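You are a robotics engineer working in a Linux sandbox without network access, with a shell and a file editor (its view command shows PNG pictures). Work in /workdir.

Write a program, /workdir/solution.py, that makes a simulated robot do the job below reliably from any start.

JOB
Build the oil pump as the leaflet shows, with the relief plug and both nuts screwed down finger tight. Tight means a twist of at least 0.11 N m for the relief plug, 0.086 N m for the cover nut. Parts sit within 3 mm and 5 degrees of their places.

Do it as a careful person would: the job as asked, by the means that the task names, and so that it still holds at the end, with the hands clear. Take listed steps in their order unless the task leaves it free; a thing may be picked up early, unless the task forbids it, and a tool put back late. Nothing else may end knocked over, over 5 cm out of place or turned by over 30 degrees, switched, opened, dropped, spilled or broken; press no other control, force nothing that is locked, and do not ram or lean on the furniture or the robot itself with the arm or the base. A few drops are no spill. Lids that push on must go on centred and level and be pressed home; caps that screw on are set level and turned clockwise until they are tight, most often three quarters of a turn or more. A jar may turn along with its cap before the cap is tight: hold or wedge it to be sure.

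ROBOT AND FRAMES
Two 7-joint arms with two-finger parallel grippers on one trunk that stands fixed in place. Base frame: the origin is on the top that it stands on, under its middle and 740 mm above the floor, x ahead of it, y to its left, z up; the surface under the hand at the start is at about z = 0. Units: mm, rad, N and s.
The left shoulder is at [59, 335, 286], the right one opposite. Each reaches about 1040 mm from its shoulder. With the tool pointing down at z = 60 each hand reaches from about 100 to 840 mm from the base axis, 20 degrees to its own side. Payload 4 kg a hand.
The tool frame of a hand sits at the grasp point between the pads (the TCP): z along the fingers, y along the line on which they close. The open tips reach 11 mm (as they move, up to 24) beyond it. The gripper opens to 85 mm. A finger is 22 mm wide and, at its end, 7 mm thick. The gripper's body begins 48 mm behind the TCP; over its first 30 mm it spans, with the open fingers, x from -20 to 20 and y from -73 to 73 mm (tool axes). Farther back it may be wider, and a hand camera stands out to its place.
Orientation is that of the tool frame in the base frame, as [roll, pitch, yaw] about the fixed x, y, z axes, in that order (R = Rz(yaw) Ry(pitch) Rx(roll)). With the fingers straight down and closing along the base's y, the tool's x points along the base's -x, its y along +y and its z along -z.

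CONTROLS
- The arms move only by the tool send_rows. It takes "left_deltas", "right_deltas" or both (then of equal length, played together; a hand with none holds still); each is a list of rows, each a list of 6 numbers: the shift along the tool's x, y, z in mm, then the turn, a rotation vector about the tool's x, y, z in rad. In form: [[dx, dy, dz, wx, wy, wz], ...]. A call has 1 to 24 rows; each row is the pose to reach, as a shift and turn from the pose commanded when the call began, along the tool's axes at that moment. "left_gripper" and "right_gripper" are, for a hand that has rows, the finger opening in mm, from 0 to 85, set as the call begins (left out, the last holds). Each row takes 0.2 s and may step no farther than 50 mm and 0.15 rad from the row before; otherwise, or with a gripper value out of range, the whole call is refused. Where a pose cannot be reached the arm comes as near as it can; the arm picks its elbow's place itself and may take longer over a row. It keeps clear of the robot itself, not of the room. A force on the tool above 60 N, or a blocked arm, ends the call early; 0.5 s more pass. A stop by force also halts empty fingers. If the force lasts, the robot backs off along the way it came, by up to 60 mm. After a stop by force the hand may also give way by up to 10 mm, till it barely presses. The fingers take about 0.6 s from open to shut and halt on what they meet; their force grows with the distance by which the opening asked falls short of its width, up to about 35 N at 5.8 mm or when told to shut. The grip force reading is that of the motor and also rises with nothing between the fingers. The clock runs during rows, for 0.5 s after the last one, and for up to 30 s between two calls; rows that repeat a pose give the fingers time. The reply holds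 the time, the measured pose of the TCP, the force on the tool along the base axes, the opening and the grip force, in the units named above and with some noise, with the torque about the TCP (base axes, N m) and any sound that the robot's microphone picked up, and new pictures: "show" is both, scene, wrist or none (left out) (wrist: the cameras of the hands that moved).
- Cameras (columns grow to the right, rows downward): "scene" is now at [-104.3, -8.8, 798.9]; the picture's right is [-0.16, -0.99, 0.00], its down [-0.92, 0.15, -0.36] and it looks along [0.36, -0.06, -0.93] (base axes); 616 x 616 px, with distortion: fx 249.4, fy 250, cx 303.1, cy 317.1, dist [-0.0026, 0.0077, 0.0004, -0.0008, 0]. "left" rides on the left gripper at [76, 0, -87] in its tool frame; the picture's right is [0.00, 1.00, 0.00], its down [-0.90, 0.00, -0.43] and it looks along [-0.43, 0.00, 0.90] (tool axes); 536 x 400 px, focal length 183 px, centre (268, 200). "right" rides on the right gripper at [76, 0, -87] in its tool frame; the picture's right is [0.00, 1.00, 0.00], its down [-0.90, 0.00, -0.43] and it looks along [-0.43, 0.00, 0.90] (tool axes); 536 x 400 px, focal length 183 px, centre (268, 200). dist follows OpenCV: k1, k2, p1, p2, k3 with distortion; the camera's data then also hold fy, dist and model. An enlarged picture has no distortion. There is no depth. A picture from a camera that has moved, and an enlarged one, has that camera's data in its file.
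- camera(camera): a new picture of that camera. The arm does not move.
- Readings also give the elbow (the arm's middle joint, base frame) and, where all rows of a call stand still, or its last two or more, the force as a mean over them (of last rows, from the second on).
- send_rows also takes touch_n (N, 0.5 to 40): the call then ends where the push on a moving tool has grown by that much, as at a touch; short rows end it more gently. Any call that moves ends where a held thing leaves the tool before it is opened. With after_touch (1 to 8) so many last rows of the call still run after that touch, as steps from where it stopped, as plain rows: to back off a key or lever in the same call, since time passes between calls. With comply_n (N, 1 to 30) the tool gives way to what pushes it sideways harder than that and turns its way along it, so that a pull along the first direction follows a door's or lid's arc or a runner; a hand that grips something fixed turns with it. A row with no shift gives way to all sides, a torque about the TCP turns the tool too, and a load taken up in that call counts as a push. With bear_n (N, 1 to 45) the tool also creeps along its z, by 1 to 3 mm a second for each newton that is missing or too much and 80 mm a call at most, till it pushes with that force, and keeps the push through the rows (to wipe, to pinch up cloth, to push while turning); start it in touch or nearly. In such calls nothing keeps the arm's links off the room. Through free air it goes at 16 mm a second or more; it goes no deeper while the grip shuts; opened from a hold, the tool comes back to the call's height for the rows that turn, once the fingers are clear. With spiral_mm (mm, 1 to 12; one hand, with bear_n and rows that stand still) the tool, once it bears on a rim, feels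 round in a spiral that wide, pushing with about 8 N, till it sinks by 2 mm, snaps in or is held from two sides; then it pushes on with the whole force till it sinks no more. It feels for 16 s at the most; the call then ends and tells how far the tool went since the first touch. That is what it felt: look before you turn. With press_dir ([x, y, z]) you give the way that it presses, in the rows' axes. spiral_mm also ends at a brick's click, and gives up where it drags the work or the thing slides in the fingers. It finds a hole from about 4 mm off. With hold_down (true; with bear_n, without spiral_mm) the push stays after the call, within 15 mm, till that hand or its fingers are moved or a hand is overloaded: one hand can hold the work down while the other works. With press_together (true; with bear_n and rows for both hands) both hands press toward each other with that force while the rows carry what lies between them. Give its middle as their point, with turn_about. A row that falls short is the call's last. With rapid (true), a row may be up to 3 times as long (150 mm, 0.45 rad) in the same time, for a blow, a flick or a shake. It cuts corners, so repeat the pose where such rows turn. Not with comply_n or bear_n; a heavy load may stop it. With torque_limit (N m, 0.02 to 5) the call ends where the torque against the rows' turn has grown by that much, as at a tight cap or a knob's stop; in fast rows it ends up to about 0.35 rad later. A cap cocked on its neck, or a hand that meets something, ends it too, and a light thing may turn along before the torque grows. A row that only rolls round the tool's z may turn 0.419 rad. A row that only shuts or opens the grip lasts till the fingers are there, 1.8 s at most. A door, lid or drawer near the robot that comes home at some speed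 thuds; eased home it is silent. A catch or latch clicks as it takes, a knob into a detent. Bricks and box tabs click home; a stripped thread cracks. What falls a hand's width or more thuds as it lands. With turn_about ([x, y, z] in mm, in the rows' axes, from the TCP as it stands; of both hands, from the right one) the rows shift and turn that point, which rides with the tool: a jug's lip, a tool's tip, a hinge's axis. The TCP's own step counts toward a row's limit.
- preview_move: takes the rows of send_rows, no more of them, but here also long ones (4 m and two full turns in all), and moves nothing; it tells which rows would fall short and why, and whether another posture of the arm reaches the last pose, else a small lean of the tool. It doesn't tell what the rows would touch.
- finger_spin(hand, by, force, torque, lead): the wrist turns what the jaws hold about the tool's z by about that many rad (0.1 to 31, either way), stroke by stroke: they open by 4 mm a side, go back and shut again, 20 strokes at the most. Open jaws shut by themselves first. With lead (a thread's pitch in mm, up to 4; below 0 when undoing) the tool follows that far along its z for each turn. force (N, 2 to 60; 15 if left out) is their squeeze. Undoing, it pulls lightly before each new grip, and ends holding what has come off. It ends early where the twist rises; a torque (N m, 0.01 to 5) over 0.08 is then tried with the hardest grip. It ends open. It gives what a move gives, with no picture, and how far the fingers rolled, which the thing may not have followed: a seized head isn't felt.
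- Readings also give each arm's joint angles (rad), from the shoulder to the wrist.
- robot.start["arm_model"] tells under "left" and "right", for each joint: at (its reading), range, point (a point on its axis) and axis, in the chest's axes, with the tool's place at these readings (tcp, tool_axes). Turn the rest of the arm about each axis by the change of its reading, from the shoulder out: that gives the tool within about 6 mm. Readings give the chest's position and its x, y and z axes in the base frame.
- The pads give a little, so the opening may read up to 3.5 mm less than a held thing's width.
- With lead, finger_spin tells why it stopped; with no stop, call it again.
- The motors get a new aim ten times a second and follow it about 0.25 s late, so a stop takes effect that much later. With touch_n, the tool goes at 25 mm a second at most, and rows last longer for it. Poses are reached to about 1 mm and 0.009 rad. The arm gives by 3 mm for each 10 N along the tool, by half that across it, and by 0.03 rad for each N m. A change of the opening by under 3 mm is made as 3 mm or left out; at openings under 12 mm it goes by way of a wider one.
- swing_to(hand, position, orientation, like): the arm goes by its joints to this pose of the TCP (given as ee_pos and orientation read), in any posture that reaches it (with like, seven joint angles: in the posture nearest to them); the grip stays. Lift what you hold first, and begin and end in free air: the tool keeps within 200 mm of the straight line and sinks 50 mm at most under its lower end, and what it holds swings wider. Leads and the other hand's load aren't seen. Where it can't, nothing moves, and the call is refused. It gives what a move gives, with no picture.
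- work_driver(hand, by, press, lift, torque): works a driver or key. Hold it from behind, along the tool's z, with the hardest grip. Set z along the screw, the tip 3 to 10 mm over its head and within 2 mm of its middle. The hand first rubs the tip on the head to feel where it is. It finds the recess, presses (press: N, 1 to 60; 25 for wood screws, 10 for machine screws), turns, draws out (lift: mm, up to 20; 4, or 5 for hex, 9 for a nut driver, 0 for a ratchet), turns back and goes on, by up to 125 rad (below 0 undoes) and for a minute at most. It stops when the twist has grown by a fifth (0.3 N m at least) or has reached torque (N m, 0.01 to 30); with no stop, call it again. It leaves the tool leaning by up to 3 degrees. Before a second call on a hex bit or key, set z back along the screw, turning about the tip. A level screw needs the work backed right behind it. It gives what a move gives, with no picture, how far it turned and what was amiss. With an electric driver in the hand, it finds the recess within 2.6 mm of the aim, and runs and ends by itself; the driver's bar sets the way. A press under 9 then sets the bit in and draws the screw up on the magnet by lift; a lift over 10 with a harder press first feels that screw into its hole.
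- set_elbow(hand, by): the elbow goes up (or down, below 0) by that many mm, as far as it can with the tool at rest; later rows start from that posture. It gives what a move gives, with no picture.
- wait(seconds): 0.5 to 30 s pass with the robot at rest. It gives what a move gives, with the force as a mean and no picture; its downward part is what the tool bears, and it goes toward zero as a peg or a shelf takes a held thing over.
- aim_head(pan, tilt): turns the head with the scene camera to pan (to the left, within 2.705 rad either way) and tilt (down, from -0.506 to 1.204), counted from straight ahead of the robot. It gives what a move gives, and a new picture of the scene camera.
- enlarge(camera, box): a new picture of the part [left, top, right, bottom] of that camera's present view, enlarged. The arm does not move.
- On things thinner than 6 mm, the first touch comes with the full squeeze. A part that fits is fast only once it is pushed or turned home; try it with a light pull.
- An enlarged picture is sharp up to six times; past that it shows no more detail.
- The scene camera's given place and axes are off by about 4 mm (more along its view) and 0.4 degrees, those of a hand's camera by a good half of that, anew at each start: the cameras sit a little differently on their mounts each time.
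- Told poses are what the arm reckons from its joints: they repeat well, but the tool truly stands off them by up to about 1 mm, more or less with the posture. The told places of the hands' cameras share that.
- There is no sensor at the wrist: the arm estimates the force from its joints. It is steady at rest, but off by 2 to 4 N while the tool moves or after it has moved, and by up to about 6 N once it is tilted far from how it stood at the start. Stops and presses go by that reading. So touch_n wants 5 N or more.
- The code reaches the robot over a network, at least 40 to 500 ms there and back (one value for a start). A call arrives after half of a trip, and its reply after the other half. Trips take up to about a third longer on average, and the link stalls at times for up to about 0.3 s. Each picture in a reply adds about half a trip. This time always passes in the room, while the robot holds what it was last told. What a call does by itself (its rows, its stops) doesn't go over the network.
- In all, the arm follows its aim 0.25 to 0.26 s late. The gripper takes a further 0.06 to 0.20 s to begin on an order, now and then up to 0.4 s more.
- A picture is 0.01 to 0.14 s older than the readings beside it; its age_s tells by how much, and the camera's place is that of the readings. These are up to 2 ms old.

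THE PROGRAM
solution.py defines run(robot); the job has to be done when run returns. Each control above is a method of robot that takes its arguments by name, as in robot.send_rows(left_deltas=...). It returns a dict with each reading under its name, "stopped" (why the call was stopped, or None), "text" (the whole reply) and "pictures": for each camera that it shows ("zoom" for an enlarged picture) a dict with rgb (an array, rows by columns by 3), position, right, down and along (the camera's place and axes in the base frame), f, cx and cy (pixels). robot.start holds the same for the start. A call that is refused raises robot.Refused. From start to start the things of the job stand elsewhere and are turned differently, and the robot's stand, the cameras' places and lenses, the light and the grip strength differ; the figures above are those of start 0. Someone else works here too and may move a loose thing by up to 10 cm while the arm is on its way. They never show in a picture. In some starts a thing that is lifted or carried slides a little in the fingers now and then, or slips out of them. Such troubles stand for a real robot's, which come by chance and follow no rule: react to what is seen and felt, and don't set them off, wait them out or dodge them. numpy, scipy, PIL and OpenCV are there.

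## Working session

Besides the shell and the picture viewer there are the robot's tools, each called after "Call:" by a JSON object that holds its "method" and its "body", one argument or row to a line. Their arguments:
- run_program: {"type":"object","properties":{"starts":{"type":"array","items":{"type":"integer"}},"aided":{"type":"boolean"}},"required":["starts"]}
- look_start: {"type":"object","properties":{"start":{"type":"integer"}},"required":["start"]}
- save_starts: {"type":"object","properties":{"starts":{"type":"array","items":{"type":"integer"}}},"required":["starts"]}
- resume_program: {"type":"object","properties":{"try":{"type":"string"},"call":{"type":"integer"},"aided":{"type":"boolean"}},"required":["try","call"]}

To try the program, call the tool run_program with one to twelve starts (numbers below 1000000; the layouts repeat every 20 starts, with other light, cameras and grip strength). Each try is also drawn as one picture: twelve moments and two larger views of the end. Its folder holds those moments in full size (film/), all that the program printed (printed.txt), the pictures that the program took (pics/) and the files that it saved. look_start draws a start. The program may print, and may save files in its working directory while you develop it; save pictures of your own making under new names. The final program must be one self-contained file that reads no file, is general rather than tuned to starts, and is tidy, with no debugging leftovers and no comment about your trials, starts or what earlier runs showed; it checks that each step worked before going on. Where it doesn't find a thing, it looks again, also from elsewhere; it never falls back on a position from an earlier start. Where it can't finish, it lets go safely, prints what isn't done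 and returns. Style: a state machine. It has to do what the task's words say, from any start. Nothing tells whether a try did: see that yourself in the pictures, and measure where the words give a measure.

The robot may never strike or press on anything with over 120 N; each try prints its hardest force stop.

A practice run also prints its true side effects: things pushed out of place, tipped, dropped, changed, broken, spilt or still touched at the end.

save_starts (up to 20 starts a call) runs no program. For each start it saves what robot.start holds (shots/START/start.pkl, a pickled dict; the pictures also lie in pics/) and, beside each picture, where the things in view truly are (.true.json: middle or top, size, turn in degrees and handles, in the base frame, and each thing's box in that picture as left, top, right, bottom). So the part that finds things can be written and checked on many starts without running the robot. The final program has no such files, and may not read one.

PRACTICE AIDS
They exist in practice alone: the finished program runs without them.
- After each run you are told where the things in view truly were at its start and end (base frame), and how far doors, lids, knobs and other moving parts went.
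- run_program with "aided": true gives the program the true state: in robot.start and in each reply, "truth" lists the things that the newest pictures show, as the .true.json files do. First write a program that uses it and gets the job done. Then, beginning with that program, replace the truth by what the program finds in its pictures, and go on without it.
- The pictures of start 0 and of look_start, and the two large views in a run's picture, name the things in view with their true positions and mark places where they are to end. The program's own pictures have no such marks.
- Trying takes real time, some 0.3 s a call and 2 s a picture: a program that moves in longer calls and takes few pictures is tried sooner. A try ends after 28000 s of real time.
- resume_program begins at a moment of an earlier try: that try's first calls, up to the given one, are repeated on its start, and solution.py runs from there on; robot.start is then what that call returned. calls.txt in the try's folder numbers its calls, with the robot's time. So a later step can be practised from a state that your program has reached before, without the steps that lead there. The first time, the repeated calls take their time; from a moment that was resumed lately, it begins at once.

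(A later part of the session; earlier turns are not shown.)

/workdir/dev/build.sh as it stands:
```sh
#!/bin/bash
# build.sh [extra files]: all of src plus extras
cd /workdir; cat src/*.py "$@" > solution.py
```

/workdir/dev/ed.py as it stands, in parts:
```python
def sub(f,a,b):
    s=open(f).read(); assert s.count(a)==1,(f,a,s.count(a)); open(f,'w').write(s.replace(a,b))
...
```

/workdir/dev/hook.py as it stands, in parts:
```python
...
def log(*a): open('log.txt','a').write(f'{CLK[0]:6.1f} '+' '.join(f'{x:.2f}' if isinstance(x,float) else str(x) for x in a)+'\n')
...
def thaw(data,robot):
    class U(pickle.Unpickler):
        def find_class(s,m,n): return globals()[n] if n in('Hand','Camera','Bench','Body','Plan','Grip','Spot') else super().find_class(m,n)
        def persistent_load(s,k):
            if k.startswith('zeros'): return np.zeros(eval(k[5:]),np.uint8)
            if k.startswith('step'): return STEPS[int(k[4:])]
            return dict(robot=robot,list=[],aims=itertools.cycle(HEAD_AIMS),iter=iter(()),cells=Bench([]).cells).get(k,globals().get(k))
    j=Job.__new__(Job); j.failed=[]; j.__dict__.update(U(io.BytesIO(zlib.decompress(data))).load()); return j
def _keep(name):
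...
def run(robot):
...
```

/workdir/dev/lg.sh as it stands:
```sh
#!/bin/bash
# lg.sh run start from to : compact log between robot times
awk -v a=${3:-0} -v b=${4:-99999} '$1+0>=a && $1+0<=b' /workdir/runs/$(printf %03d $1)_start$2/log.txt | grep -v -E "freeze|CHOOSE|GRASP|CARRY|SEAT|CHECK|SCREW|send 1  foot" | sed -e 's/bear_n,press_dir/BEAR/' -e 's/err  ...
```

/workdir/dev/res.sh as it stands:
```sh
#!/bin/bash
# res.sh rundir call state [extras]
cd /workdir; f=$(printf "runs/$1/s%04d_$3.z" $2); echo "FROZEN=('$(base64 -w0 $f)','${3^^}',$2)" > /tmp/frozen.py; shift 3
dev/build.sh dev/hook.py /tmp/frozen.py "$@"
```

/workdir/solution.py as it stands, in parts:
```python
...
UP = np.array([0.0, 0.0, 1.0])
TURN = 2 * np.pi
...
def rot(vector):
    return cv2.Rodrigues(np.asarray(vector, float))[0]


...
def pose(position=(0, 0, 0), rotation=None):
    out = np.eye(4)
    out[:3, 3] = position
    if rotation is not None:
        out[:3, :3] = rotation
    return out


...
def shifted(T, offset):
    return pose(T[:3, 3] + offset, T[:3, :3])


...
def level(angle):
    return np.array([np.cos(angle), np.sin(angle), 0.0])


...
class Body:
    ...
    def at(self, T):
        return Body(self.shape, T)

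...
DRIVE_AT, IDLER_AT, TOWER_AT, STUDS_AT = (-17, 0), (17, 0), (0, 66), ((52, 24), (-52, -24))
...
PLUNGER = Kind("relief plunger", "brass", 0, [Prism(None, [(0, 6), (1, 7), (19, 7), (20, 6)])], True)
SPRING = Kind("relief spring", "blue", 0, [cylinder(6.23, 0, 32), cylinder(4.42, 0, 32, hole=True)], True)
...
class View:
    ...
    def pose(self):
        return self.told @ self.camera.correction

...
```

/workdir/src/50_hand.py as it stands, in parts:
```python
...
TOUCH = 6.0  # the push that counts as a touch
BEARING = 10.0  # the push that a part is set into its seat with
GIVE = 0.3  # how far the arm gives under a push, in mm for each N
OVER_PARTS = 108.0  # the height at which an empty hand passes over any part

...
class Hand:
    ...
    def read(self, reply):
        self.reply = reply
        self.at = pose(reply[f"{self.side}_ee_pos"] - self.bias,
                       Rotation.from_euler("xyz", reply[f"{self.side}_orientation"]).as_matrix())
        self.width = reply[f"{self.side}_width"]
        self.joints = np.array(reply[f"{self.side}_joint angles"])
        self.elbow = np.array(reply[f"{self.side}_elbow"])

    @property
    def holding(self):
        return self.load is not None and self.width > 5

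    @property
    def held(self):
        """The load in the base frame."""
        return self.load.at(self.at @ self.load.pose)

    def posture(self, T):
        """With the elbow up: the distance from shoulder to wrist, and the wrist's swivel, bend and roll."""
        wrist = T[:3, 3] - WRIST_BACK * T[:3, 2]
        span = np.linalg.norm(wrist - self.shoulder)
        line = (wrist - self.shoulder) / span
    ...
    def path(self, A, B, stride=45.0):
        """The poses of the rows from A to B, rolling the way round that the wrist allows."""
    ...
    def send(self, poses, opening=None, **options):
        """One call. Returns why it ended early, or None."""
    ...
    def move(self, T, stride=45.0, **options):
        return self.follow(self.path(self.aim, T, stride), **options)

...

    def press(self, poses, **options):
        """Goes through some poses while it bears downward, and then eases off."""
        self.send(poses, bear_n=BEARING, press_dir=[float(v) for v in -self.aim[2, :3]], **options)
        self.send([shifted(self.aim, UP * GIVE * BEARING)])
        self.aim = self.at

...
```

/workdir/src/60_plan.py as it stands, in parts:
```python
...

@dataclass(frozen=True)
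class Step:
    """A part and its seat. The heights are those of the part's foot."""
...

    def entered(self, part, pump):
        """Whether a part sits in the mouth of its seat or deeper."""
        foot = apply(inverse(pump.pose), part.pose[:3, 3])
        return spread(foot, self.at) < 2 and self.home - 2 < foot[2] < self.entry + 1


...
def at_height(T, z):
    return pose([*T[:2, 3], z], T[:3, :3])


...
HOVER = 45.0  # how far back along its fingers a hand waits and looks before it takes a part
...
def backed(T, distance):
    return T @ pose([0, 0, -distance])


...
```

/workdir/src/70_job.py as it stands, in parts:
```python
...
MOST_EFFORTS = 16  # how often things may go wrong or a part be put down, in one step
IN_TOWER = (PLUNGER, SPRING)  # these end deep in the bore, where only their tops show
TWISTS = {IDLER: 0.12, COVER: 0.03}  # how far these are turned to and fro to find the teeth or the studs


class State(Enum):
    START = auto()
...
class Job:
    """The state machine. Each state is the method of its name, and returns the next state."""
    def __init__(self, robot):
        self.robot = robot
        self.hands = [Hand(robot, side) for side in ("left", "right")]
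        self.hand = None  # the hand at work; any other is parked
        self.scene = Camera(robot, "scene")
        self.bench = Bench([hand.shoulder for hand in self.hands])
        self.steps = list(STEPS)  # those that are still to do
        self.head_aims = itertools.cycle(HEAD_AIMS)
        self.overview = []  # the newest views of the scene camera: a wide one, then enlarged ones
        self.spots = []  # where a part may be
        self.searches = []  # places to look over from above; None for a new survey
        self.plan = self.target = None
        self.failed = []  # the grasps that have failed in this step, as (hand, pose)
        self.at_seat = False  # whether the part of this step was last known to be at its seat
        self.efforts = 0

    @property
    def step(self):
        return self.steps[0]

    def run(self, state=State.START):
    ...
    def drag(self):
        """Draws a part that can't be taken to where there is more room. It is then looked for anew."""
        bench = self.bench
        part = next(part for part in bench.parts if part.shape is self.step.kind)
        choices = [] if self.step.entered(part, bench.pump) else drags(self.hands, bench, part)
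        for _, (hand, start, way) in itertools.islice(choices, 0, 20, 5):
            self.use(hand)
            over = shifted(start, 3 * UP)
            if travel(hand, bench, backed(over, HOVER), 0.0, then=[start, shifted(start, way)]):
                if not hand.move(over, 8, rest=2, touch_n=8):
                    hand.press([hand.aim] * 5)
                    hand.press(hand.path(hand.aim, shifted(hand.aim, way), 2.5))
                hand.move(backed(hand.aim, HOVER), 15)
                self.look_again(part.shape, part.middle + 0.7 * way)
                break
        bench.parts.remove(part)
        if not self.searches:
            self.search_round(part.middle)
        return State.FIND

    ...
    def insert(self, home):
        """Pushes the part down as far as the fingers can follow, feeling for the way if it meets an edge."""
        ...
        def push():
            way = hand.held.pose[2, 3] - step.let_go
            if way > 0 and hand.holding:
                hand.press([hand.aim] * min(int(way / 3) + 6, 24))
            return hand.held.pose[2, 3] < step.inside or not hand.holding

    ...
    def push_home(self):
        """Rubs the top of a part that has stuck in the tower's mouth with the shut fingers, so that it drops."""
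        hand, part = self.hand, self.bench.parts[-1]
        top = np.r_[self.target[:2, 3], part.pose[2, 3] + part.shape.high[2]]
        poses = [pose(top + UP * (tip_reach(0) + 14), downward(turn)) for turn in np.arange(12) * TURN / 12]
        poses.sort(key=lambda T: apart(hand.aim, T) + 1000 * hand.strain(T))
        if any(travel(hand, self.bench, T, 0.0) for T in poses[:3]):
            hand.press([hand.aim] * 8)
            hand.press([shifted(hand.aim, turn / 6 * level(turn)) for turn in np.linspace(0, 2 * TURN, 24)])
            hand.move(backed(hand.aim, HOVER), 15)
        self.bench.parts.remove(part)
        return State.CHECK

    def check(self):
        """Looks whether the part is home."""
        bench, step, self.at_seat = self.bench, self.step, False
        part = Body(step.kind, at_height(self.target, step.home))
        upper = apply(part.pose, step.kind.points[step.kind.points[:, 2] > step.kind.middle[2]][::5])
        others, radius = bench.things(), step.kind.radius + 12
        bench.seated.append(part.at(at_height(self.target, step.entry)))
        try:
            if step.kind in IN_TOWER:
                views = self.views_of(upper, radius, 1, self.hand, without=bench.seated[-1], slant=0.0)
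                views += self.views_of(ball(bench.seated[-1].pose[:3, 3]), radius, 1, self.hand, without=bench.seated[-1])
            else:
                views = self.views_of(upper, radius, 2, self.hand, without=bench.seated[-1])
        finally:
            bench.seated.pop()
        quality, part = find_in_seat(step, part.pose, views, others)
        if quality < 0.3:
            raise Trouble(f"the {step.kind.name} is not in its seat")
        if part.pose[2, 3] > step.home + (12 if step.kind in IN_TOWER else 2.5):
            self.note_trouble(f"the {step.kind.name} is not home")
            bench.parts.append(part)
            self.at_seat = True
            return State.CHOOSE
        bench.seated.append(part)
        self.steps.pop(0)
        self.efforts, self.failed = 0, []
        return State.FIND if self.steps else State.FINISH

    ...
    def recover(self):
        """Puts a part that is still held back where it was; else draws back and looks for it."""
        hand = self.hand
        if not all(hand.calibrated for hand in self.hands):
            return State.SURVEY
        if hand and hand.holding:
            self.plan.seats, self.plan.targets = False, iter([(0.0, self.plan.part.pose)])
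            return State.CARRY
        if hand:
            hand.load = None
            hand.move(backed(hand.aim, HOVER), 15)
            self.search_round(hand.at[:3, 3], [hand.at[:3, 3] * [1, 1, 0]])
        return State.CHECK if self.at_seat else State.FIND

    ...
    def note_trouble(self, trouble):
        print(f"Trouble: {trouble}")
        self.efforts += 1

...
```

```bash
cd /workdir && dev/lg.sh 35 11 | head -60; echo; grep -n "plunger" runs/031_start11/log.txt | head -20; ls runs/035_start11 runs/031_start11 | head -100 | tr '\n' ' '
```

```text
 432.2 in seat 0 0.85 [-0.04 0.24 47.72] turn [0. 0.1 0. ] colour 0.99
 432.2 plan left seat plunger [351.61 186.39 75.72] t0 lean 0.10 w 14 28.00 tips 14.50
 436.1 hover 2 0.81 [-0.17 -0.23 0.03] [-0.02 0.27 0. ]
 439.3 send 8 touch_n at [351.6 186.7 104.8] w 28.00 F [-2.4 0.9 -0.3] 
 440.3 send 1 at [351.6 186.7 104.9] w 14.10 F [-2.3 0.8 -0.1] 
 443.0 send 10 foot [0.14 65.05 85.75] w 14.10 F [-0.4 -0.3 -0.5] 
 443.0 in hand 3 0.80 0.70 shift [0.18 -0.16 0.24] turn [0.02 0.14 -0. ]
 443.0 pump 0.84 [-0.47 -0.06 -0. ] [0.12]
 444.7 send 3 foot [0.08 65.16 81.21] w 14.10 F [0.6 -1.2 -0.2] 
 447.5 send 11 BEAR foot [0.02 65.89 68.81] w 14.10 F [-1.1 -3.3 5.6] 
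 449.5 send 3 foot [0.39 65.53 72.41] w 14.10 F [-0.5 -0.6 -7.8] 
 451.7 send 8 BEAR foot [0.11 66.04 65.21] w 14.10 F [-4.4 -1.2 11. ] 
 461.1 in seat 4 0.85 [0.27 -0.05 46.58] turn [-0.08 -0.12 -0. ] colour 1.00
 461.1 plan left seat plunger [351.44 186.16 75.75] t0 lean 0.37 w 14 28.00 tips 14.50
 461.1 PUSH_HOME relief plunger left
 466.4 send 7 at [351.2 186.9 123.1] w 0.00 F [-1.9 -1.4 -3.2] 
 468.6 send 8 BEAR at [351.8 186.9 104.1] w 0.00 F [-3.5 -0.9 8.5] 
 474.8 send 24 BEAR at [352. 187. 104.1] w 0.00 F [-8. 0.4 12.3] 
 483.1 in seat 6 0.69 [0.24 -0.09 45.23] turn [-0.08 -0.13 0. ] colour 1.00
 483.1 plan left seat plunger [351.44 186.16 75.75] t0 lean 0.37 w 14 28.00 tips 14.50
 483.1 PUSH_HOME relief plunger left
 488.4 send 7 at [352.5 187.3 120.6] w 0.00 F [-1.6 0.9 -1.8] 
 490.6 send 8 BEAR at [352.5 186.9 104.1] w 0.00 F [-2.5 -0.1 10.8] 
 496.8 send 24 BEAR at [352.7 186.9 104.1] w 0.00 F [-5.5 -0.1 9. ] 
 505.0 in seat 8 0.77 [0.29 -0.07 40.82] turn [0.12 -0.04 0. ] colour 1.00
 505.0 plan left seat plunger [351.44 186.16 75.75] t0 lean 0.37 w 14 28.00 tips 14.50
 505.0 PUSH_HOME relief plunger left
 510.6 send 8 at [351.2 186.8 116.9] w 0.00 F [-1.9 1.2 -2.6] 
 512.8 send 8 BEAR at [351.3 186.7 104.2] w 0.00 F [-4.6 0.9 10.9] 
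 519.0 send 24 BEAR at [351.5 186.7 104.2] w 0.00 F [-7.9 1.4 12. ] 
 527.3 in seat 10 0.81 [0.21 0.01 41.92] turn [0.12 -0.14 -0. ] colour 1.00
 527.3 plan left seat plunger [351.44 186.16 75.75] t0 lean 0.37 w 14 28.00 tips 14.50
 527.3 FINISH relief plunger left

10: 136.1   spot 21 plunger [436.02 243.31  12.  ] 1.00 -> nut [438.35 244.55   7.62] t101 0.67
12: 176.5   spot 27 plunger [158.5  195.29  12.  ] 0.99 -> plug [152.72 191.11  20.4 ] t0 0.77
13: 198.0   spot 31 plunger [253.58 348.86  12.  ] 1.00 -> plunger [252.94 348.46  10.  ] t0 0.84
14: 213.6   spot 35 plunger [185.91   1.26  12.  ] 0.96 -> nut [188.89   1.27   6.  ] t0 0.73
50: 359.1 CHOOSE relief plunger left
51: 359.1   plan left STAGE plunger [252.94 348.46  10.  ] t0 lean 15.00 w 14 28.00 tips 4.27
52: 359.1 GRASP relief plunger left
55: 368.9 CARRY relief plunger left
57: 372.5 SET_DOWN relief plunger left
61: 394.1   spot 58 plunger [460. 320.  10.] 2.00 -> plunger [460.8  319.78  10.  ] t0 0.85
62: 394.1 CHOOSE relief plunger left
63: 394.1   plan left seat plunger [460.8  319.78  10.  ] t0 lean 0.00 w 14 28.00 tips 14.50
64: 394.1 GRASP relief plunger left
67: 410.7 CARRY relief plunger left
69: 414.6 SEAT relief plunger left
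79: 426.1 CHECK relief plunger left
81: 431.8 CHOOSE relief plunger left
82: 431.8   plan left seat plunger [460.63 319.81   9.91] t0 lean 0.13 w 14 28.00 tips 14.50
83: 431.8 DRAG relief plunger left
85: 455.8   spot 66 plunger [315.99 142.92  12.  ] 1.00 -> None 
runs/031_start11: calls.txt film film.png log.txt pics printed.txt s0043_find.z s0055_find.z s0067_find.z s0077_find.z s0088_find.z s0099_find.z s0109_find.z s0118_find.z s0132_find.z s0142_choose.z s0142_find.z s0150_seat.z s0156_check.z s0163_choose.z s0163_find.z s0171_seat.z s0177_check.z s0185_choose.z s0185_find.z s0192_set_down.z s0196_find.z s0207_choose.z s0207_find.z s0215_seat.z s0224_check.z s0231_choose.z s0231_drag.z s0231_find.z s0234_find.z s0244_find.z s0254_find.z s0263_find.z s0266_find.z s0269_find.z s0278_find.z s0281_find.z s0284_find.z s0294_choose.z s0294_drag.z s0294_find.z s0297_find.z s0300_find.z s0303_find.z s0306_find.z s0309_find.z s0312_find.z s0315_find.z s0318_find.z s0323_find.z s0326_find.z s0329_find.z s0332_find.z s0335_find.z s0339_find.z s0346_find.z s0370_find.z s0375_find.z s0380_find.z s0384_find.z s0389_find.z s0392_find.z s0395_find.z s0405_find.z s0414_find.z solution.py v001_spots.pkl v007_cal.pkl v012_cal.pkl v017_rec.pkl v021_rec.pkl v024_rec.pkl v027_rec.pkl v031_rec.pkl v035_rec.pkl v039_rec.pkl v042_rec.pkl v045_rec.pkl v048_hover.pkl v049_hand.pkl v050_seat.pkl v052_hover.pkl v053_hand.pkl v054_seat.pkl v056_hover.pkl v057_hand.pkl v058_rec.pkl v061_hover.pkl v062_hand.pkl v063_seat.pkl v065_spots.pkl v066_rec.pkl v070_spots.pkl v076_rec.pkl 
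```

```bash
cd /workdir && cat dev/ed.py && python3 - <<'EOF'
import sys; sys.path.insert(0,'dev')
from ed import *
f='src/50_hand.py'
sub(f,'''BEARING = 10.0  # the push that a part is set into its seat with
''','''BEARING = 10.0  # the push that a part is set into its seat with
FIRM = 20.0  # the push for a tight fit
''')
sub(f,'''    def press(self, poses, **options):
        """Goes through some poses while it bears downward, and then eases off."""
        self.send(poses, bear_n=BEARING, press_dir=[float(v) for v in -self.aim[2, :3]], **options)
        self.send([shifted(self.aim, UP * GIVE * BEARING)])''','''    def press(self, poses, force=BEARING, **options):
        """Goes through some poses while it bears downward, and then eases off."""
        self.send(poses, bear_n=force, press_dir=[float(v) for v in -self.aim[2, :3]], **options)
        self.send([shifted(self.aim, UP * GIVE * force)])''')
f='src/60_plan.py'
sub(f,'''@dataclass(frozen=True)
class Step:''','''IN_TOWER = (PLUNGER, SPRING)  # these end deep in the bore, where only their tops show


@dataclass(frozen=True)
class Step:''')
sub(f,'''    def entered(self''','''    @property
    def highest(self):
        """How high it may be left. In the tower that is level with the rim, since the next part drives it on."""
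        return self.rim + 3 - self.kind.high[2] if self.kind in IN_TOWER else self.home + 2.5

    def entered(self''')
f='src/70_job.py'
sub(f,'''IN_TOWER = (PLUNGER, SPRING)  # these end deep in the bore, where only their tops show
''','')
sub(f,'''        self.efforts = 0

    @property
    def step(self):
        return self.steps[0]
''','''        self.pushed = False  # whether it has been pushed from above since it was let go
        self.tight = False  # whether the plunger has stayed high in its bore
        self.efforts = 0

    @property
    def step(self):
        return self.steps[0]

    @property
    def bearing(self):
        return FIRM if self.tight and self.step.at == TOWER_AT else BEARING
''')
sub(f,'''hand.press([hand.aim] * min(int(way / 3) + 6, 24))''','''hand.press([hand.aim] * min(int(way / 3) + 6, 24), self.bearing)''')
sub(f,'''        hand.press([hand.aim] * 5)
        hand.press([hand.aim @ pose(rotation=rot(UP * turn)) for turn in np.linspace(0.25, 3.5, 14)])''','''        hand.press([hand.aim] * 5, self.bearing)
        hand.press([hand.aim @ pose(rotation=rot(UP * turn)) for turn in np.linspace(0.25, 3.5, 14)], self.bearing)''')
sub(f,'''        """Rubs the top of a part that has stuck in the tower's mouth with the shut fingers, so that it drops."""
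        hand, part = self.hand, self.bench.parts[-1]''','''        """Rubs and pushes the top of a part that stands out of the tower with the shut fingers."""
        hand, part, self.pushed = self.hand, self.bench.parts[-1], True''')
sub(f,'''            hand.press([hand.aim] * 8)
            hand.press([shifted(hand.aim, turn / 6 * level(turn)) for turn in np.linspace(0, 2 * TURN, 24)])
            hand.move(backed(hand.aim, HOVER), 15)''','''            hand.press([hand.aim] * 8)
            hand.press([shifted(hand.aim, 2 * np.sin(turn / 4) * level(turn)) for turn in np.linspace(0, 2 * TURN, 24)])
            hand.press([hand.aim] * 12, FIRM)
            hand.move(backed(hand.aim, HOVER), 15)''')
sub(f,'''        if part.pose[2, 3] > step.home + (12 if step.kind in IN_TOWER else 2.5):
            self.note_trouble(f"the {step.kind.name} is not home")
            bench.parts.append(part)
            self.at_seat = True
            return State.CHOOSE
        bench.seated.append(part)''','''        foot = part.pose[2, 3]
        if foot > step.highest:
            self.note_trouble(f"the {step.kind.name} is not home")
            bench.parts.append(part)
            self.at_seat = True
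            deep = step.kind in IN_TOWER and foot < step.let_go + 4
            return State.PUSH_HOME if deep and not self.pushed else State.CHOOSE
        if step.kind is PLUNGER:
            self.tight = foot > step.home + 12
        bench.seated.append(part.at(at_height(part.pose, step.home)))''')
sub(f,'''        hand.load = None
        hand.move(backed(hand.aim, HOVER), 15)

    def look_round''','''        hand.load, self.pushed = None, False
        hand.move(backed(hand.aim, HOVER), 15)

    def look_round''')
sub('dev/hook.py','j.failed=[];','j.failed=[]; j.pushed=j.tight=False;')
EOF
cat > /tmp/x5.py <<'EOF'

def tr(job,tag):
    r=job.robot.camera(camera='scene')
    for t in r.get('truth',[]):
        n=t.get('name','')
        if any(w in n for w in('plunger','spring','plug')): log('TRUTH',tag,{k:v for k,v in t.items() if k not in('box','boxes','handles')})
def experiment(job):
    job.steps=job.steps[:3]; job.efforts=6
    _c=Job.check
    def chk(self):
        r=_c(self); 
        for t in self.hand.reply.get('truth',[]) or []:
            if any(w in str(t.get('name','')) for w in('plunger','spring','plug')): log('TRUTH',{k:v for k,v in t.items() if k not in('box','boxes','handles')})
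        return r
    Job.check=chk
    job.run(State.CHECK)
EOF
dev/res.sh 031_start11 224 check /tmp/x5.py; python3 -c "import ast;ast.parse(open('solution.py').read())"
```

```text
def sub(f,a,b):
    s=open(f).read(); assert s.count(a)==1,(f,a,s.count(a)); open(f,'w').write(s.replace(a,b))
def cut(f,a,b,new):
    s=open(f).read(); i=s.index(a); j=s.index(b,i) if b else len(s); open(f,'w').write(s[:i]+new+s[j:])
```

Call:
{"method": "resume_program", "body": {
  "try": "031_start11",
  "call": 224,
  "aided": true
}}

```text
start 11: the program ran to its end; ended at 673 s after 92 calls; force stops 0; side effects: none; picture: runs/036_start11/film.png
truly, at the start (base frame, mm): drive gear middle [508.0, 480.0, 43.0], turned -105.0 degrees; idler gear middle [392.0, 167.0, 19.0], turned 72.0 degrees; relief plunger middle [252.0, 348.0, 10.0], turned -73.0 degrees; relief spring middle [199.0, 60.0, 16.0], turned 90.0 degrees; pump cover middle [662.0, 195.0, 14.0], turned 63.0 degrees; relief plug middle [152.0, 191.0, 21.0], turned 45.0 degrees; cover nut middle [438.0, 245.0, 8.0], turned 131.0 degrees; cover nut middle [188.0, 1.0, 6.0], turned -162.0 degrees; leaflet middle [426.0, -66.0, 133.0], turned -142.0 degrees; pump gear holder middle [411.0, 452.0, 13.0], turned -150.0 degrees
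truly, at the end (base frame, mm): drive gear middle [316.0, 245.0, 61.0], turned -138.0 degrees; idler gear middle [292.0, 221.0, 45.0], turned 100.0 degrees; relief plunger middle [351.0, 187.0, 29.0], turned -136.0 degrees; relief spring middle [351.0, 186.0, 55.0], turned 150.0 degrees; pump cover middle [662.0, 195.0, 14.0], turned 63.0 degrees; relief plug middle [351.0, 187.0, 82.0], turned 34.0 degrees; cover nut middle [438.0, 245.0, 8.0], turned 131.0 degrees; cover nut middle [188.0, 1.0, 6.0], turned -162.0 degrees; brake cleaner can middle [198.0, -410.0, 108.0], turned -115.0 degrees
Trouble: the relief plunger is not home
Trouble: the relief spring is not home
The pump is built.
clock 673 views 14 real 306
```

```bash
cd /workdir && dev/lg.sh 36 11 0 9999 230
```

```text
 432.1 in seat 0 0.72 [-0.01 0.17 47.75] turn [0.07 0.21 -0. ] colour 0.99
 432.1 TRUTH {'name': 'relief plunger', 'centre': [351.0, 186.0, 76.0], 'size': [14.0, 14.0, 20.0], 'yaw': -102.0, 'tilt': 1, 'foot_top_z': [65.0, 86.0]}
 432.1 TRUTH {'name': 'relief spring', 'centre': [199.0, 60.0, 16.0], 'size': [13.0, 13.0, 32.0], 'yaw': 90.0, 'tilt': 0, 'foot_top_z': [0.0, 32.0]}
 432.1 TRUTH {'name': 'relief plug', 'centre': [152.0, 191.0, 21.0], 'size': [25.0, 22.0, 21.0], 'yaw': 45.0, 'tilt': 0, 'foot_top_z': [10.0, 31.0]}
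 432.1 PUSH_HOME relief plunger left
 434.6 send 7 at [351.4 187.4 124.4] w 0.00 F [-1.2 -1.2 -1.9] 
 436.8 send 8 BEAR at [351.3 186.9 104.2] w 0.00 F [-2. -0.2 4.4] 
 443.0 send 24 BEAR at [351.6 186.4 104.1] w 0.00 F [-2.4 1. 10.2] 
 446.8 send 12 BEAR at [351.6 186.6 104.1] w 0.00 F [-4.2 1.2 19. ] 
 455.0 in seat 2 0.85 [0.05 -0.05 41.18] turn [0.03 -0.03 -0. ] colour 1.00
 455.0 TRUTH {'name': 'relief plunger', 'centre': [351.0, 187.0, 70.0], 'size': [14.0, 14.0, 20.0], 'yaw': -102.0, 'tilt': 0, 'foot_top_z': [60.0, 80.0]}
 455.0 TRUTH {'name': 'relief spring', 'centre': [199.0, 60.0, 16.0], 'size': [13.0, 13.0, 32.0], 'yaw': 90.0, 'tilt': 0, 'foot_top_z': [0.0, 32.0]}
 455.0 TRUTH {'name': 'relief plug', 'centre': [152.0, 191.0, 21.0], 'size': [25.0, 22.0, 21.0], 'yaw': 45.0, 'tilt': 0, 'foot_top_z': [10.0, 31.0]}
 455.0 plan left seat spring [199.92 60.02 16. ] t0 lean 0.00 w 13 27.00 tips 20.00
 468.0 hover 4 0.89 [-0.73 -0.39 -0.05] [-0.53 -0.41 -0. ]
 471.2 send 8 touch_n at [198.9 60.1 44.1] w 26.90 F [-2.5 0.2 -1.3] 
 472.2 send 1 at [199. 60.1 44.2] w 12.80 F [-2.5 0.1 -1.4] 
 476.0 send 15 foot [0.06 66.03 86.24] w 12.80 F [-0.3 0. -2.3] 
 476.0 in hand 5 0.78 0.73 shift [0.15 -0.1 0.19] turn [-0.03 0.35 0. ]
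 476.0 pump 0.87 [-0.17 -0.23 -0. ] [-0.05]
 477.8 send 3 foot [0.13 66.27 82.05] w 12.80 F [-0.6 -0.4 -2.6] 
 480.8 send 12 BEAR foot [0.24 66.51 60.15] w 12.80 F [-5.6 0.6 20.4] 
 490.7 in seat 6 0.79 [0.28 0.09 22.17] turn [-0.64 0.01 -0. ] colour 1.00
 490.7 TRUTH {'name': 'relief plunger', 'centre': [351.0, 187.0, 50.0], 'size': [14.0, 14.0, 20.0], 'yaw': -102.0, 'tilt': 0, 'foot_top_z': [40.0, 60.0]}
 490.7 TRUTH {'name': 'relief spring', 'centre': [351.0, 187.0, 76.0], 'size': [13.0, 13.0, 32.0], 'yaw': 135.0, 'tilt': 0, 'foot_top_z': [60.0, 92.0]}
 490.7 TRUTH {'name': 'relief plug', 'centre': [152.0, 191.0, 21.0], 'size': [25.0, 22.0, 21.0], 'yaw': 45.0, 'tilt': 0, 'foot_top_z': [10.0, 31.0]}
 490.7 PUSH_HOME relief spring left
 493.2 send 7 at [351. 187. 130.1] w 0.00 F [-2. 0.1 -0.4] 
 495.4 send 8 BEAR at [351.3 187.2 110.9] w 0.00 F [-2.5 -0.4 4.5] 
 501.6 send 24 BEAR at [351.5 187.2 104.2] w 0.00 F [-3.3 0.7 10.3] 
 505.4 send 12 BEAR at [351.5 187.2 104.2] w 0.00 F [-5.6 1.7 20.8] 
 513.7 in seat 8 0.81 [0.03 0.49 9.34] turn [-0.23 0.22 0. ] colour 1.00
 513.7 TRUTH {'name': 'relief plunger', 'centre': [351.0, 187.0, 38.0], 'size': [14.0, 14.0, 20.0], 'yaw': -102.0, 'tilt': 0, 'foot_top_z': [28.0, 48.0]}
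 513.7 TRUTH {'name': 'relief spring', 'centre': [351.0, 187.0, 64.0], 'size': [13.0, 13.0, 32.0], 'yaw': 135.0, 'tilt': 0, 'foot_top_z': [48.0, 80.0]}
 513.7 TRUTH {'name': 'relief plug', 'centre': [152.0, 191.0, 21.0], 'size': [25.0, 22.0, 21.0], 'yaw': 45.0, 'tilt': 0, 'foot_top_z': [10.0, 31.0]}
 513.7 plan right seat plug [152.72 191.11 20.4 ] t0 lean 0.00 w 22 36.00 tips 10.60
 526.8 hover 10 0.82 [-0.25 0.06 -0.25] [-0.28 0.31 0.19]
 530.0 send 8 touch_n at [152.98 190.75 44.3 ] w 35.50 F [-1.2 0.7 1.5] 
 531.1 send 1 at [152.98 190.75 44.2 ] w 22.10 F [-1.4 0.8 1.4] 
 535.2 send 16 foot [-0.04 66.3 85.25] w 22.10 F [0.4 -0.5 -1. ] 
 535.2 in hand 11 0.83 0.67 shift [-0.43 0.23 0.05] turn [-0.01 -0.35 0.02]
 535.2 pump 0.84 [0.04 -0.16 -0. ] [-0.07]
 536.9 send 3 foot [-0.07 66.38 81.1 ] w 22.10 F [-0.2 -1. -0.8] 
 538.5 send 5 BEAR foot [-0.28 66.26 76.9 ] w 22.10 F [-5.3 -7.3 19.7] 
 545.0 send 14 BEAR foot [0.73 66.22 75.8 ] w 22.10 F [-6.1 -7.3 20.9] 
 547.2 send 4 foot [0.83 66.24 75.81] w 22.10 F [-2.8 -2.1 5.3] 
 609.5 spin (24.0, 1.5, 0.19) foot [-0.41 65.95 73. ] tilt 0.45 w 32.80 15.01 6 None
 656.9 spin (24.0, 1.5, 0.19) foot [1.12 66.46 72.02] tilt 1.03 w 32.80 6.34 5 the twist at the wrist rose to the torque asked for
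 667.8 in seat 12 0.87 [0.13 0.33 -0.9 ] turn [0.03 0.22 63.71] colour 1.00
 667.8 TRUTH {'name': 'relief plunger', 'centre': [351.0, 187.0, 29.0], 'size': [14.0, 14.0, 20.0], 'yaw': -136.0, 'tilt': 0, 'foot_top_z': [19.0, 39.0]}
 667.8 TRUTH {'name': 'relief spring', 'centre': [351.0, 186.0, 55.0], 'size': [13.0, 13.0, 32.0], 'yaw': 150.0, 'tilt': 0, 'foot_top_z': [39.0, 71.0]}
 667.8 TRUTH {'name': 'relief plug', 'centre': [351.0, 187.0, 82.0], 'size': [25.0, 22.0, 21.0], 'yaw': 34.0, 'tilt': 0, 'foot_top_z': [71.0, 92.0]}
 667.8 FINISH right
```

```bash
cd /workdir && dev/build.sh dev/hook.py && python3 -c "import ast;ast.parse(open('solution.py').read())" && grep -c FROZEN solution.py && cp -r src /tmp/src_037
```

```text
1
```

Call:
{"method": "run_program", "body": {
  "starts": [15,9,5,18,2,11]
}}

```text
start 15: the program ran to its end; ended at 1521 s after 606 calls; force stops 0; side effects: none; picture: runs/037_start15/film.png
truly, at the start (base frame, mm): drive gear middle [348.0, 113.0, 55.0], turned 140.0 degrees; idler gear middle [193.0, 271.0, 13.0], turned -149.0 degrees; relief plunger middle [214.0, 15.0, 10.0], turned -145.0 degrees; relief spring middle [273.0, -27.0, 28.0], turned -60.0 degrees; pump cover middle [544.0, 296.0, 14.0], turned 162.0 degrees; relief plug middle [508.0, -169.0, 11.0], turned -99.0 degrees; cover nut middle [437.0, -227.0, 18.0], turned 86.0 degrees; cover nut middle [360.0, 5.0, 18.0], turned 161.0 degrees; leaflet middle [627.0, -119.0, 133.0], turned -90.0 degrees; relief valve holder middle [408.0, -216.0, 11.0], turned -70.0 degrees; pump gear holder middle [295.0, 245.0, 13.0], turned -90.0 degrees; oil filter middle [680.0, 430.0, 55.0], turned -90.0 degrees; engine oil bottle middle [670.0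, 550.0, 112.0], turned -82.0 degrees
truly, at the end (base frame, mm): drive gear middle [300.0, 47.0, 61.0], turned 137.0 degrees; pump cover middle [300.0, 30.0, 71.0], turned -90.0 degrees; relief plug middle [366.0, 30.0, 82.0], turned 152.0 degrees; cover nut middle [324.0, -22.0, 71.0], turned -12.0 degrees; cover nut middle [276.0, 82.0, 71.0], turned 170.0 degrees
Trouble: the right hand was stopped on its way: stopped in row 8 (right hand): the held thing left the tool; the commanded pose is now the measured one
Trouble: the relief plunger is not home
Trouble: the relief spring is not home
Trouble: the right hand was stopped on its way: stopped in row 7 (right hand): the held thing left the tool; the commanded pose is now the measured one
Trouble: the right hand was stopped on its way: stopped in row 6 (right hand): the held thing left the tool; the commanded pose is now the measured one
Trouble: there is no way to take the relief plug as it lies
Trouble: the left hand was stopped on its way: stopped in row 12 (left hand): the held thing left the tool; the commanded pose is now the measured one
Trouble: there is no way to take the cover nut as it lies
The pump is built.
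clock 1521 views 138 real 1754

start 9: the program ran to its end; ended at 1632 s after 588 calls; force stops 0; side effects: none; picture: runs/037_start9/film.png
truly, at the start (base frame, mm): drive gear middle [334.0, 230.0, 43.0], turned 134.0 degrees; idler gear middle [380.0, 400.0, 13.0], turned -82.0 degrees; relief spring middle [315.0, 120.0, 16.0], turned 11.0 degrees; pump cover middle [351.0, 531.0, 14.0], turned 111.0 degrees; relief plug middle [266.0, 176.0, 23.0], turned 68.0 degrees; cover nut middle [100.0, 199.0, 8.0], turned 114.0 degrees; cover nut middle [284.0, -79.0, 6.0], turned -172.0 degrees; leaflet middle [496.0, 120.0, 133.0], turned -93.0 degrees; relief valve holder middle [195.0, 15.0, 11.0], turned -90.0 degrees; oil filter middle [580.0, 630.0, 55.0], turned -90.0 degrees; brake cleaner can middle [580.0, -300.0, 108.0], turned -70.0 degrees; engine oil bottle middle [570.0, 750.0, 112.0], turned -82.0 degrees; pump gear holder middle [195.0, 445.0, 13.0], turned -90.0 degrees
truly, at the end (base frame, mm): drive gear middle [200.0, 247.0, 61.0], turned 153.0 degrees; idler gear middle [200.0, 213.0, 45.0], turned -135.0 degrees; relief spring middle [266.0, 230.0, 54.0], turned 26.0 degrees; pump cover middle [200.0, 230.0, 71.0], turned -90.0 degrees; relief plug middle [266.0, 230.0, 82.0], turned 60.0 degrees; cover nut middle [339.0, 40.0, 6.0], turned 32.0 degrees; cover nut middle [224.0, 178.0, 71.0], turned -163.0 degrees; pump gear holder middle [195.0, 445.0, 13.0], turned -90.0 degrees
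Trouble: the left hand was stopped on its way: left hand out of reach, approached as far as the arm can
Trouble: there is no way to carry the cover nut on
Trouble: there is no way to carry the cover nut on
Trouble: there is no way to carry the cover nut on
Trouble: there is no way to carry the cover nut on
Trouble: the right hand was stopped on its way: stopped in row 5 (right hand): the held thing left the tool; the commanded pose is now the measured one
Trouble: there is no way to carry the cover nut on
Trouble: there is no way to carry the cover nut on
Trouble: there is no way to carry the cover nut on
Not done: cover nut.
clock 1632 views 135 real 1902

start 5: the program ran to its end; ended at 1728 s after 719 calls; force stops 0; side effects: none; picture: runs/037_start5/film.png
truly, at the start (base frame, mm): drive gear middle [194.0, 212.0, 43.0], turned 122.0 degrees; idler gear middle [449.0, 31.0, 13.0], turned -117.0 degrees; relief plunger middle [175.0, -175.0, 10.0], turned -55.0 degrees; relief spring middle [228.0, 107.0, 6.0], turned 89.0 degrees; pump cover middle [570.0, 285.0, 14.0], turned 57.0 degrees; relief plug middle [218.0, 5.0, 11.0], turned -88.0 degrees; cover nut middle [295.0, -52.0, 18.0], turned 135.0 degrees; cover nut middle [361.0, -70.0, 8.0], turned -8.0 degrees; leaflet middle [610.0, -98.0, 133.0], turned -92.0 degrees; relief valve holder middle [295.0, -185.0, 11.0], turned -90.0 degrees; oil filter middle [680.0, 430.0, 55.0], turned -90.0 degrees; engine oil bottle middle [670.0, 550.0, 112.0], turned -82.0 degrees; pump gear holder middle [295.0, 245.0, 13.0], turned -90.0 degrees
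truly, at the end (base frame, mm): drive gear middle [300.0, 47.0, 61.0], turned 63.0 degrees; idler gear middle [300.0, 13.0, 45.0], turned -154.0 degrees; relief spring middle [366.0, 31.0, 54.0], turned -147.0 degrees; pump cover middle [300.0, 30.0, 71.0], turned -89.0 degrees; relief plug middle [366.0, 30.0, 82.0], turned 121.0 degrees; cover nut middle [324.0, -22.0, 71.0], turned 124.0 degrees; cover nut middle [276.0, 82.0, 71.0], turned -57.0 degrees
Trouble: the right hand was stopped on its way: stopped in row 7 (right hand): the held thing left the tool; the commanded pose is now the measured one
Trouble: the left hand was stopped on its way: stopped in row 4 (left hand): the held thing left the tool; the commanded pose is now the measured one
Trouble: the relief spring is not where it was
Trouble: the right hand was stopped on its way: stopped in row 4 (right hand): the held thing left the tool; the commanded pose is now the measured one
Trouble: the left hand was stopped on its way: stopped in row 5 (left hand): the held thing left the tool; the commanded pose is now the measured one
Trouble: the pump cover is not where it was
Trouble: the left hand was stopped on its way: stopped in row 5 (left hand): the held thing left the tool; the commanded pose is now the measured one
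The pump is built.
clock 1728 views 182 real 1926

start 18: the program ran to its end; ended at 901 s after 419 calls; force stops 0; side effects: none; picture: runs/037_start18/film.png
truly, at the start (base frame, mm): drive gear middle [348.0, 402.0, 19.0], turned -92.0 degrees; idler gear middle [253.0, 477.0, 23.0], turned -123.0 degrees; relief plunger middle [355.0, 305.0, 10.0], turned 72.0 degrees; relief spring middle [199.0, -113.0, 6.0], turned -10.0 degrees; pump cover middle [421.0, 462.0, 14.0], turned -102.0 degrees; relief plug middle [327.0, 237.0, 23.0], turned -1.0 degrees; cover nut middle [378.0, 206.0, 6.0], turned 29.0 degrees; cover nut middle [253.0, -156.0, 6.0], turned -34.0 degrees; leaflet middle [552.0, 143.0, 133.0], turned -84.0 degrees; oil filter middle [630.0, 580.0, 55.0], turned -90.0 degrees; engine oil bottle middle [620.0, 700.0, 112.0], turned -82.0 degrees; relief valve holder middle [164.0, -3.0, 11.0], turned -100.0 degrees; pump gear holder middle [217.0, 423.0, 13.0], turned -83.0 degrees
truly, at the end (base frame, mm): drive gear middle [250.0, 197.0, 61.0], turned 87.0 degrees; idler gear middle [250.0, 163.0, 45.0], turned 147.0 degrees; relief plunger middle [316.0, 180.0, 28.0], turned 46.0 degrees; relief spring middle [339.0, -1.0, 16.0], turned 75.0 degrees; pump cover middle [421.0, 462.0, 14.0], turned -102.0 degrees; relief plug middle [327.0, 237.0, 23.0], turned -1.0 degrees; cover nut middle [378.0, 206.0, 6.0], turned 29.0 degrees; cover nut middle [253.0, -156.0, 6.0], turned -34.0 degrees; pump gear holder middle [217.0, 423.0, 13.0], turned -83.0 degrees
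Trouble: the fingers did not close on the drive gear
Trouble: the fingers met something on their way to the relief spring
Trouble: no hand gets a view of the place
Trouble: no hand gets a view of the place
Trouble: no hand gets a view of the place
Trouble: no hand gets a view of the place
Trouble: no hand gets a view of the place
Trouble: no hand gets a view of the place
Trouble: no hand gets a view of the place
Trouble: no hand gets a view of the place
Trouble: no hand gets a view of the place
Trouble: no hand gets a view of the place
Trouble: no hand gets a view of the place
Trouble: no hand gets a view of the place
Trouble: no hand gets a view of the place
Trouble: no hand gets a view of the place
Not done: relief spring, relief plug, pump cover, cover nut, cover nut.
clock 901 views 118 real 1056

start 2: the program ran to its end; ended at 1191 s after 408 calls; force stops 0; side effects: none; picture: runs/037_start2/film.png
truly, at the start (base frame, mm): drive gear middle [266.0, -237.0, 55.0], turned 78.0 degrees; idler gear middle [184.0, -84.0, 23.0], turned 99.0 degrees; relief plunger middle [445.0, -118.0, 10.0], turned 62.0 degrees; pump cover middle [393.0, 22.0, 14.0], turned -136.0 degrees; relief plug middle [312.0, -374.0, 21.0], turned 102.0 degrees; cover nut middle [397.0, -286.0, 6.0], turned 116.0 degrees; cover nut middle [432.0, -384.0, 6.0], turned 102.0 degrees; leaflet middle [613.0, -266.0, 133.0], turned -87.0 degrees; relief valve holder middle [246.0, -416.0, 11.0], turned -107.0 degrees; oil filter middle [680.0, 230.0, 55.0], turned -90.0 degrees; engine oil bottle middle [670.0, 350.0, 112.0], turned -82.0 degrees; pump gear holder middle [203.0, 1.0, 13.0], turned -118.0 degrees
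truly, at the end (base frame, mm): drive gear middle [300.0, -153.0, 61.0], turned 85.0 degrees; relief plunger middle [366.0, -170.0, 28.0], turned 66.0 degrees; pump cover middle [300.0, -170.0, 71.0], turned -90.0 degrees; relief plug middle [366.0, -170.0, 82.0], turned 136.0 degrees; cover nut middle [276.0, -118.0, 71.0], turned 139.0 degrees; cover nut middle [324.0, -222.0, 71.0], turned 126.0 degrees; relief valve holder middle [246.0, -416.0, 11.0], turned -107.0 degrees
The pump is built.
clock 1191 views 111 real 1355

start 11: the program ran to its end; ended at 1112 s after 386 calls; force stops 0; side effects: none; picture: runs/037_start11/film.png
truly, at the start (base frame, mm): drive gear middle [508.0, 480.0, 43.0], turned -105.0 degrees; idler gear middle [392.0, 167.0, 19.0], turned 72.0 degrees; relief plunger middle [252.0, 348.0, 10.0], turned -73.0 degrees; relief spring middle [199.0, 60.0, 16.0], turned 90.0 degrees; pump cover middle [662.0, 195.0, 14.0], turned 63.0 degrees; relief plug middle [152.0, 191.0, 21.0], turned 45.0 degrees; cover nut middle [438.0, 245.0, 8.0], turned 131.0 degrees; cover nut middle [188.0, 1.0, 6.0], turned -162.0 degrees; leaflet middle [426.0, -66.0, 133.0], turned -142.0 degrees; pump gear holder middle [411.0, 452.0, 13.0], turned -150.0 degrees
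truly, at the end (base frame, mm): drive gear middle [316.0, 246.0, 61.0], turned -138.0 degrees; idler gear middle [292.0, 222.0, 45.0], turned 102.0 degrees; relief plunger middle [351.0, 187.0, 28.0], turned -102.0 degrees; relief spring middle [351.0, 187.0, 54.0], turned 146.0 degrees; pump cover middle [304.0, 234.0, 71.0], turned -135.0 degrees; relief plug middle [351.0, 187.0, 82.0], turned 31.0 degrees; cover nut middle [324.0, 287.0, 71.0], turned 140.0 degrees; brake cleaner can middle [198.0, -410.0, 108.0], turned -115.0 degrees
The pump is built.
clock 1112 views 97 real 1290
```

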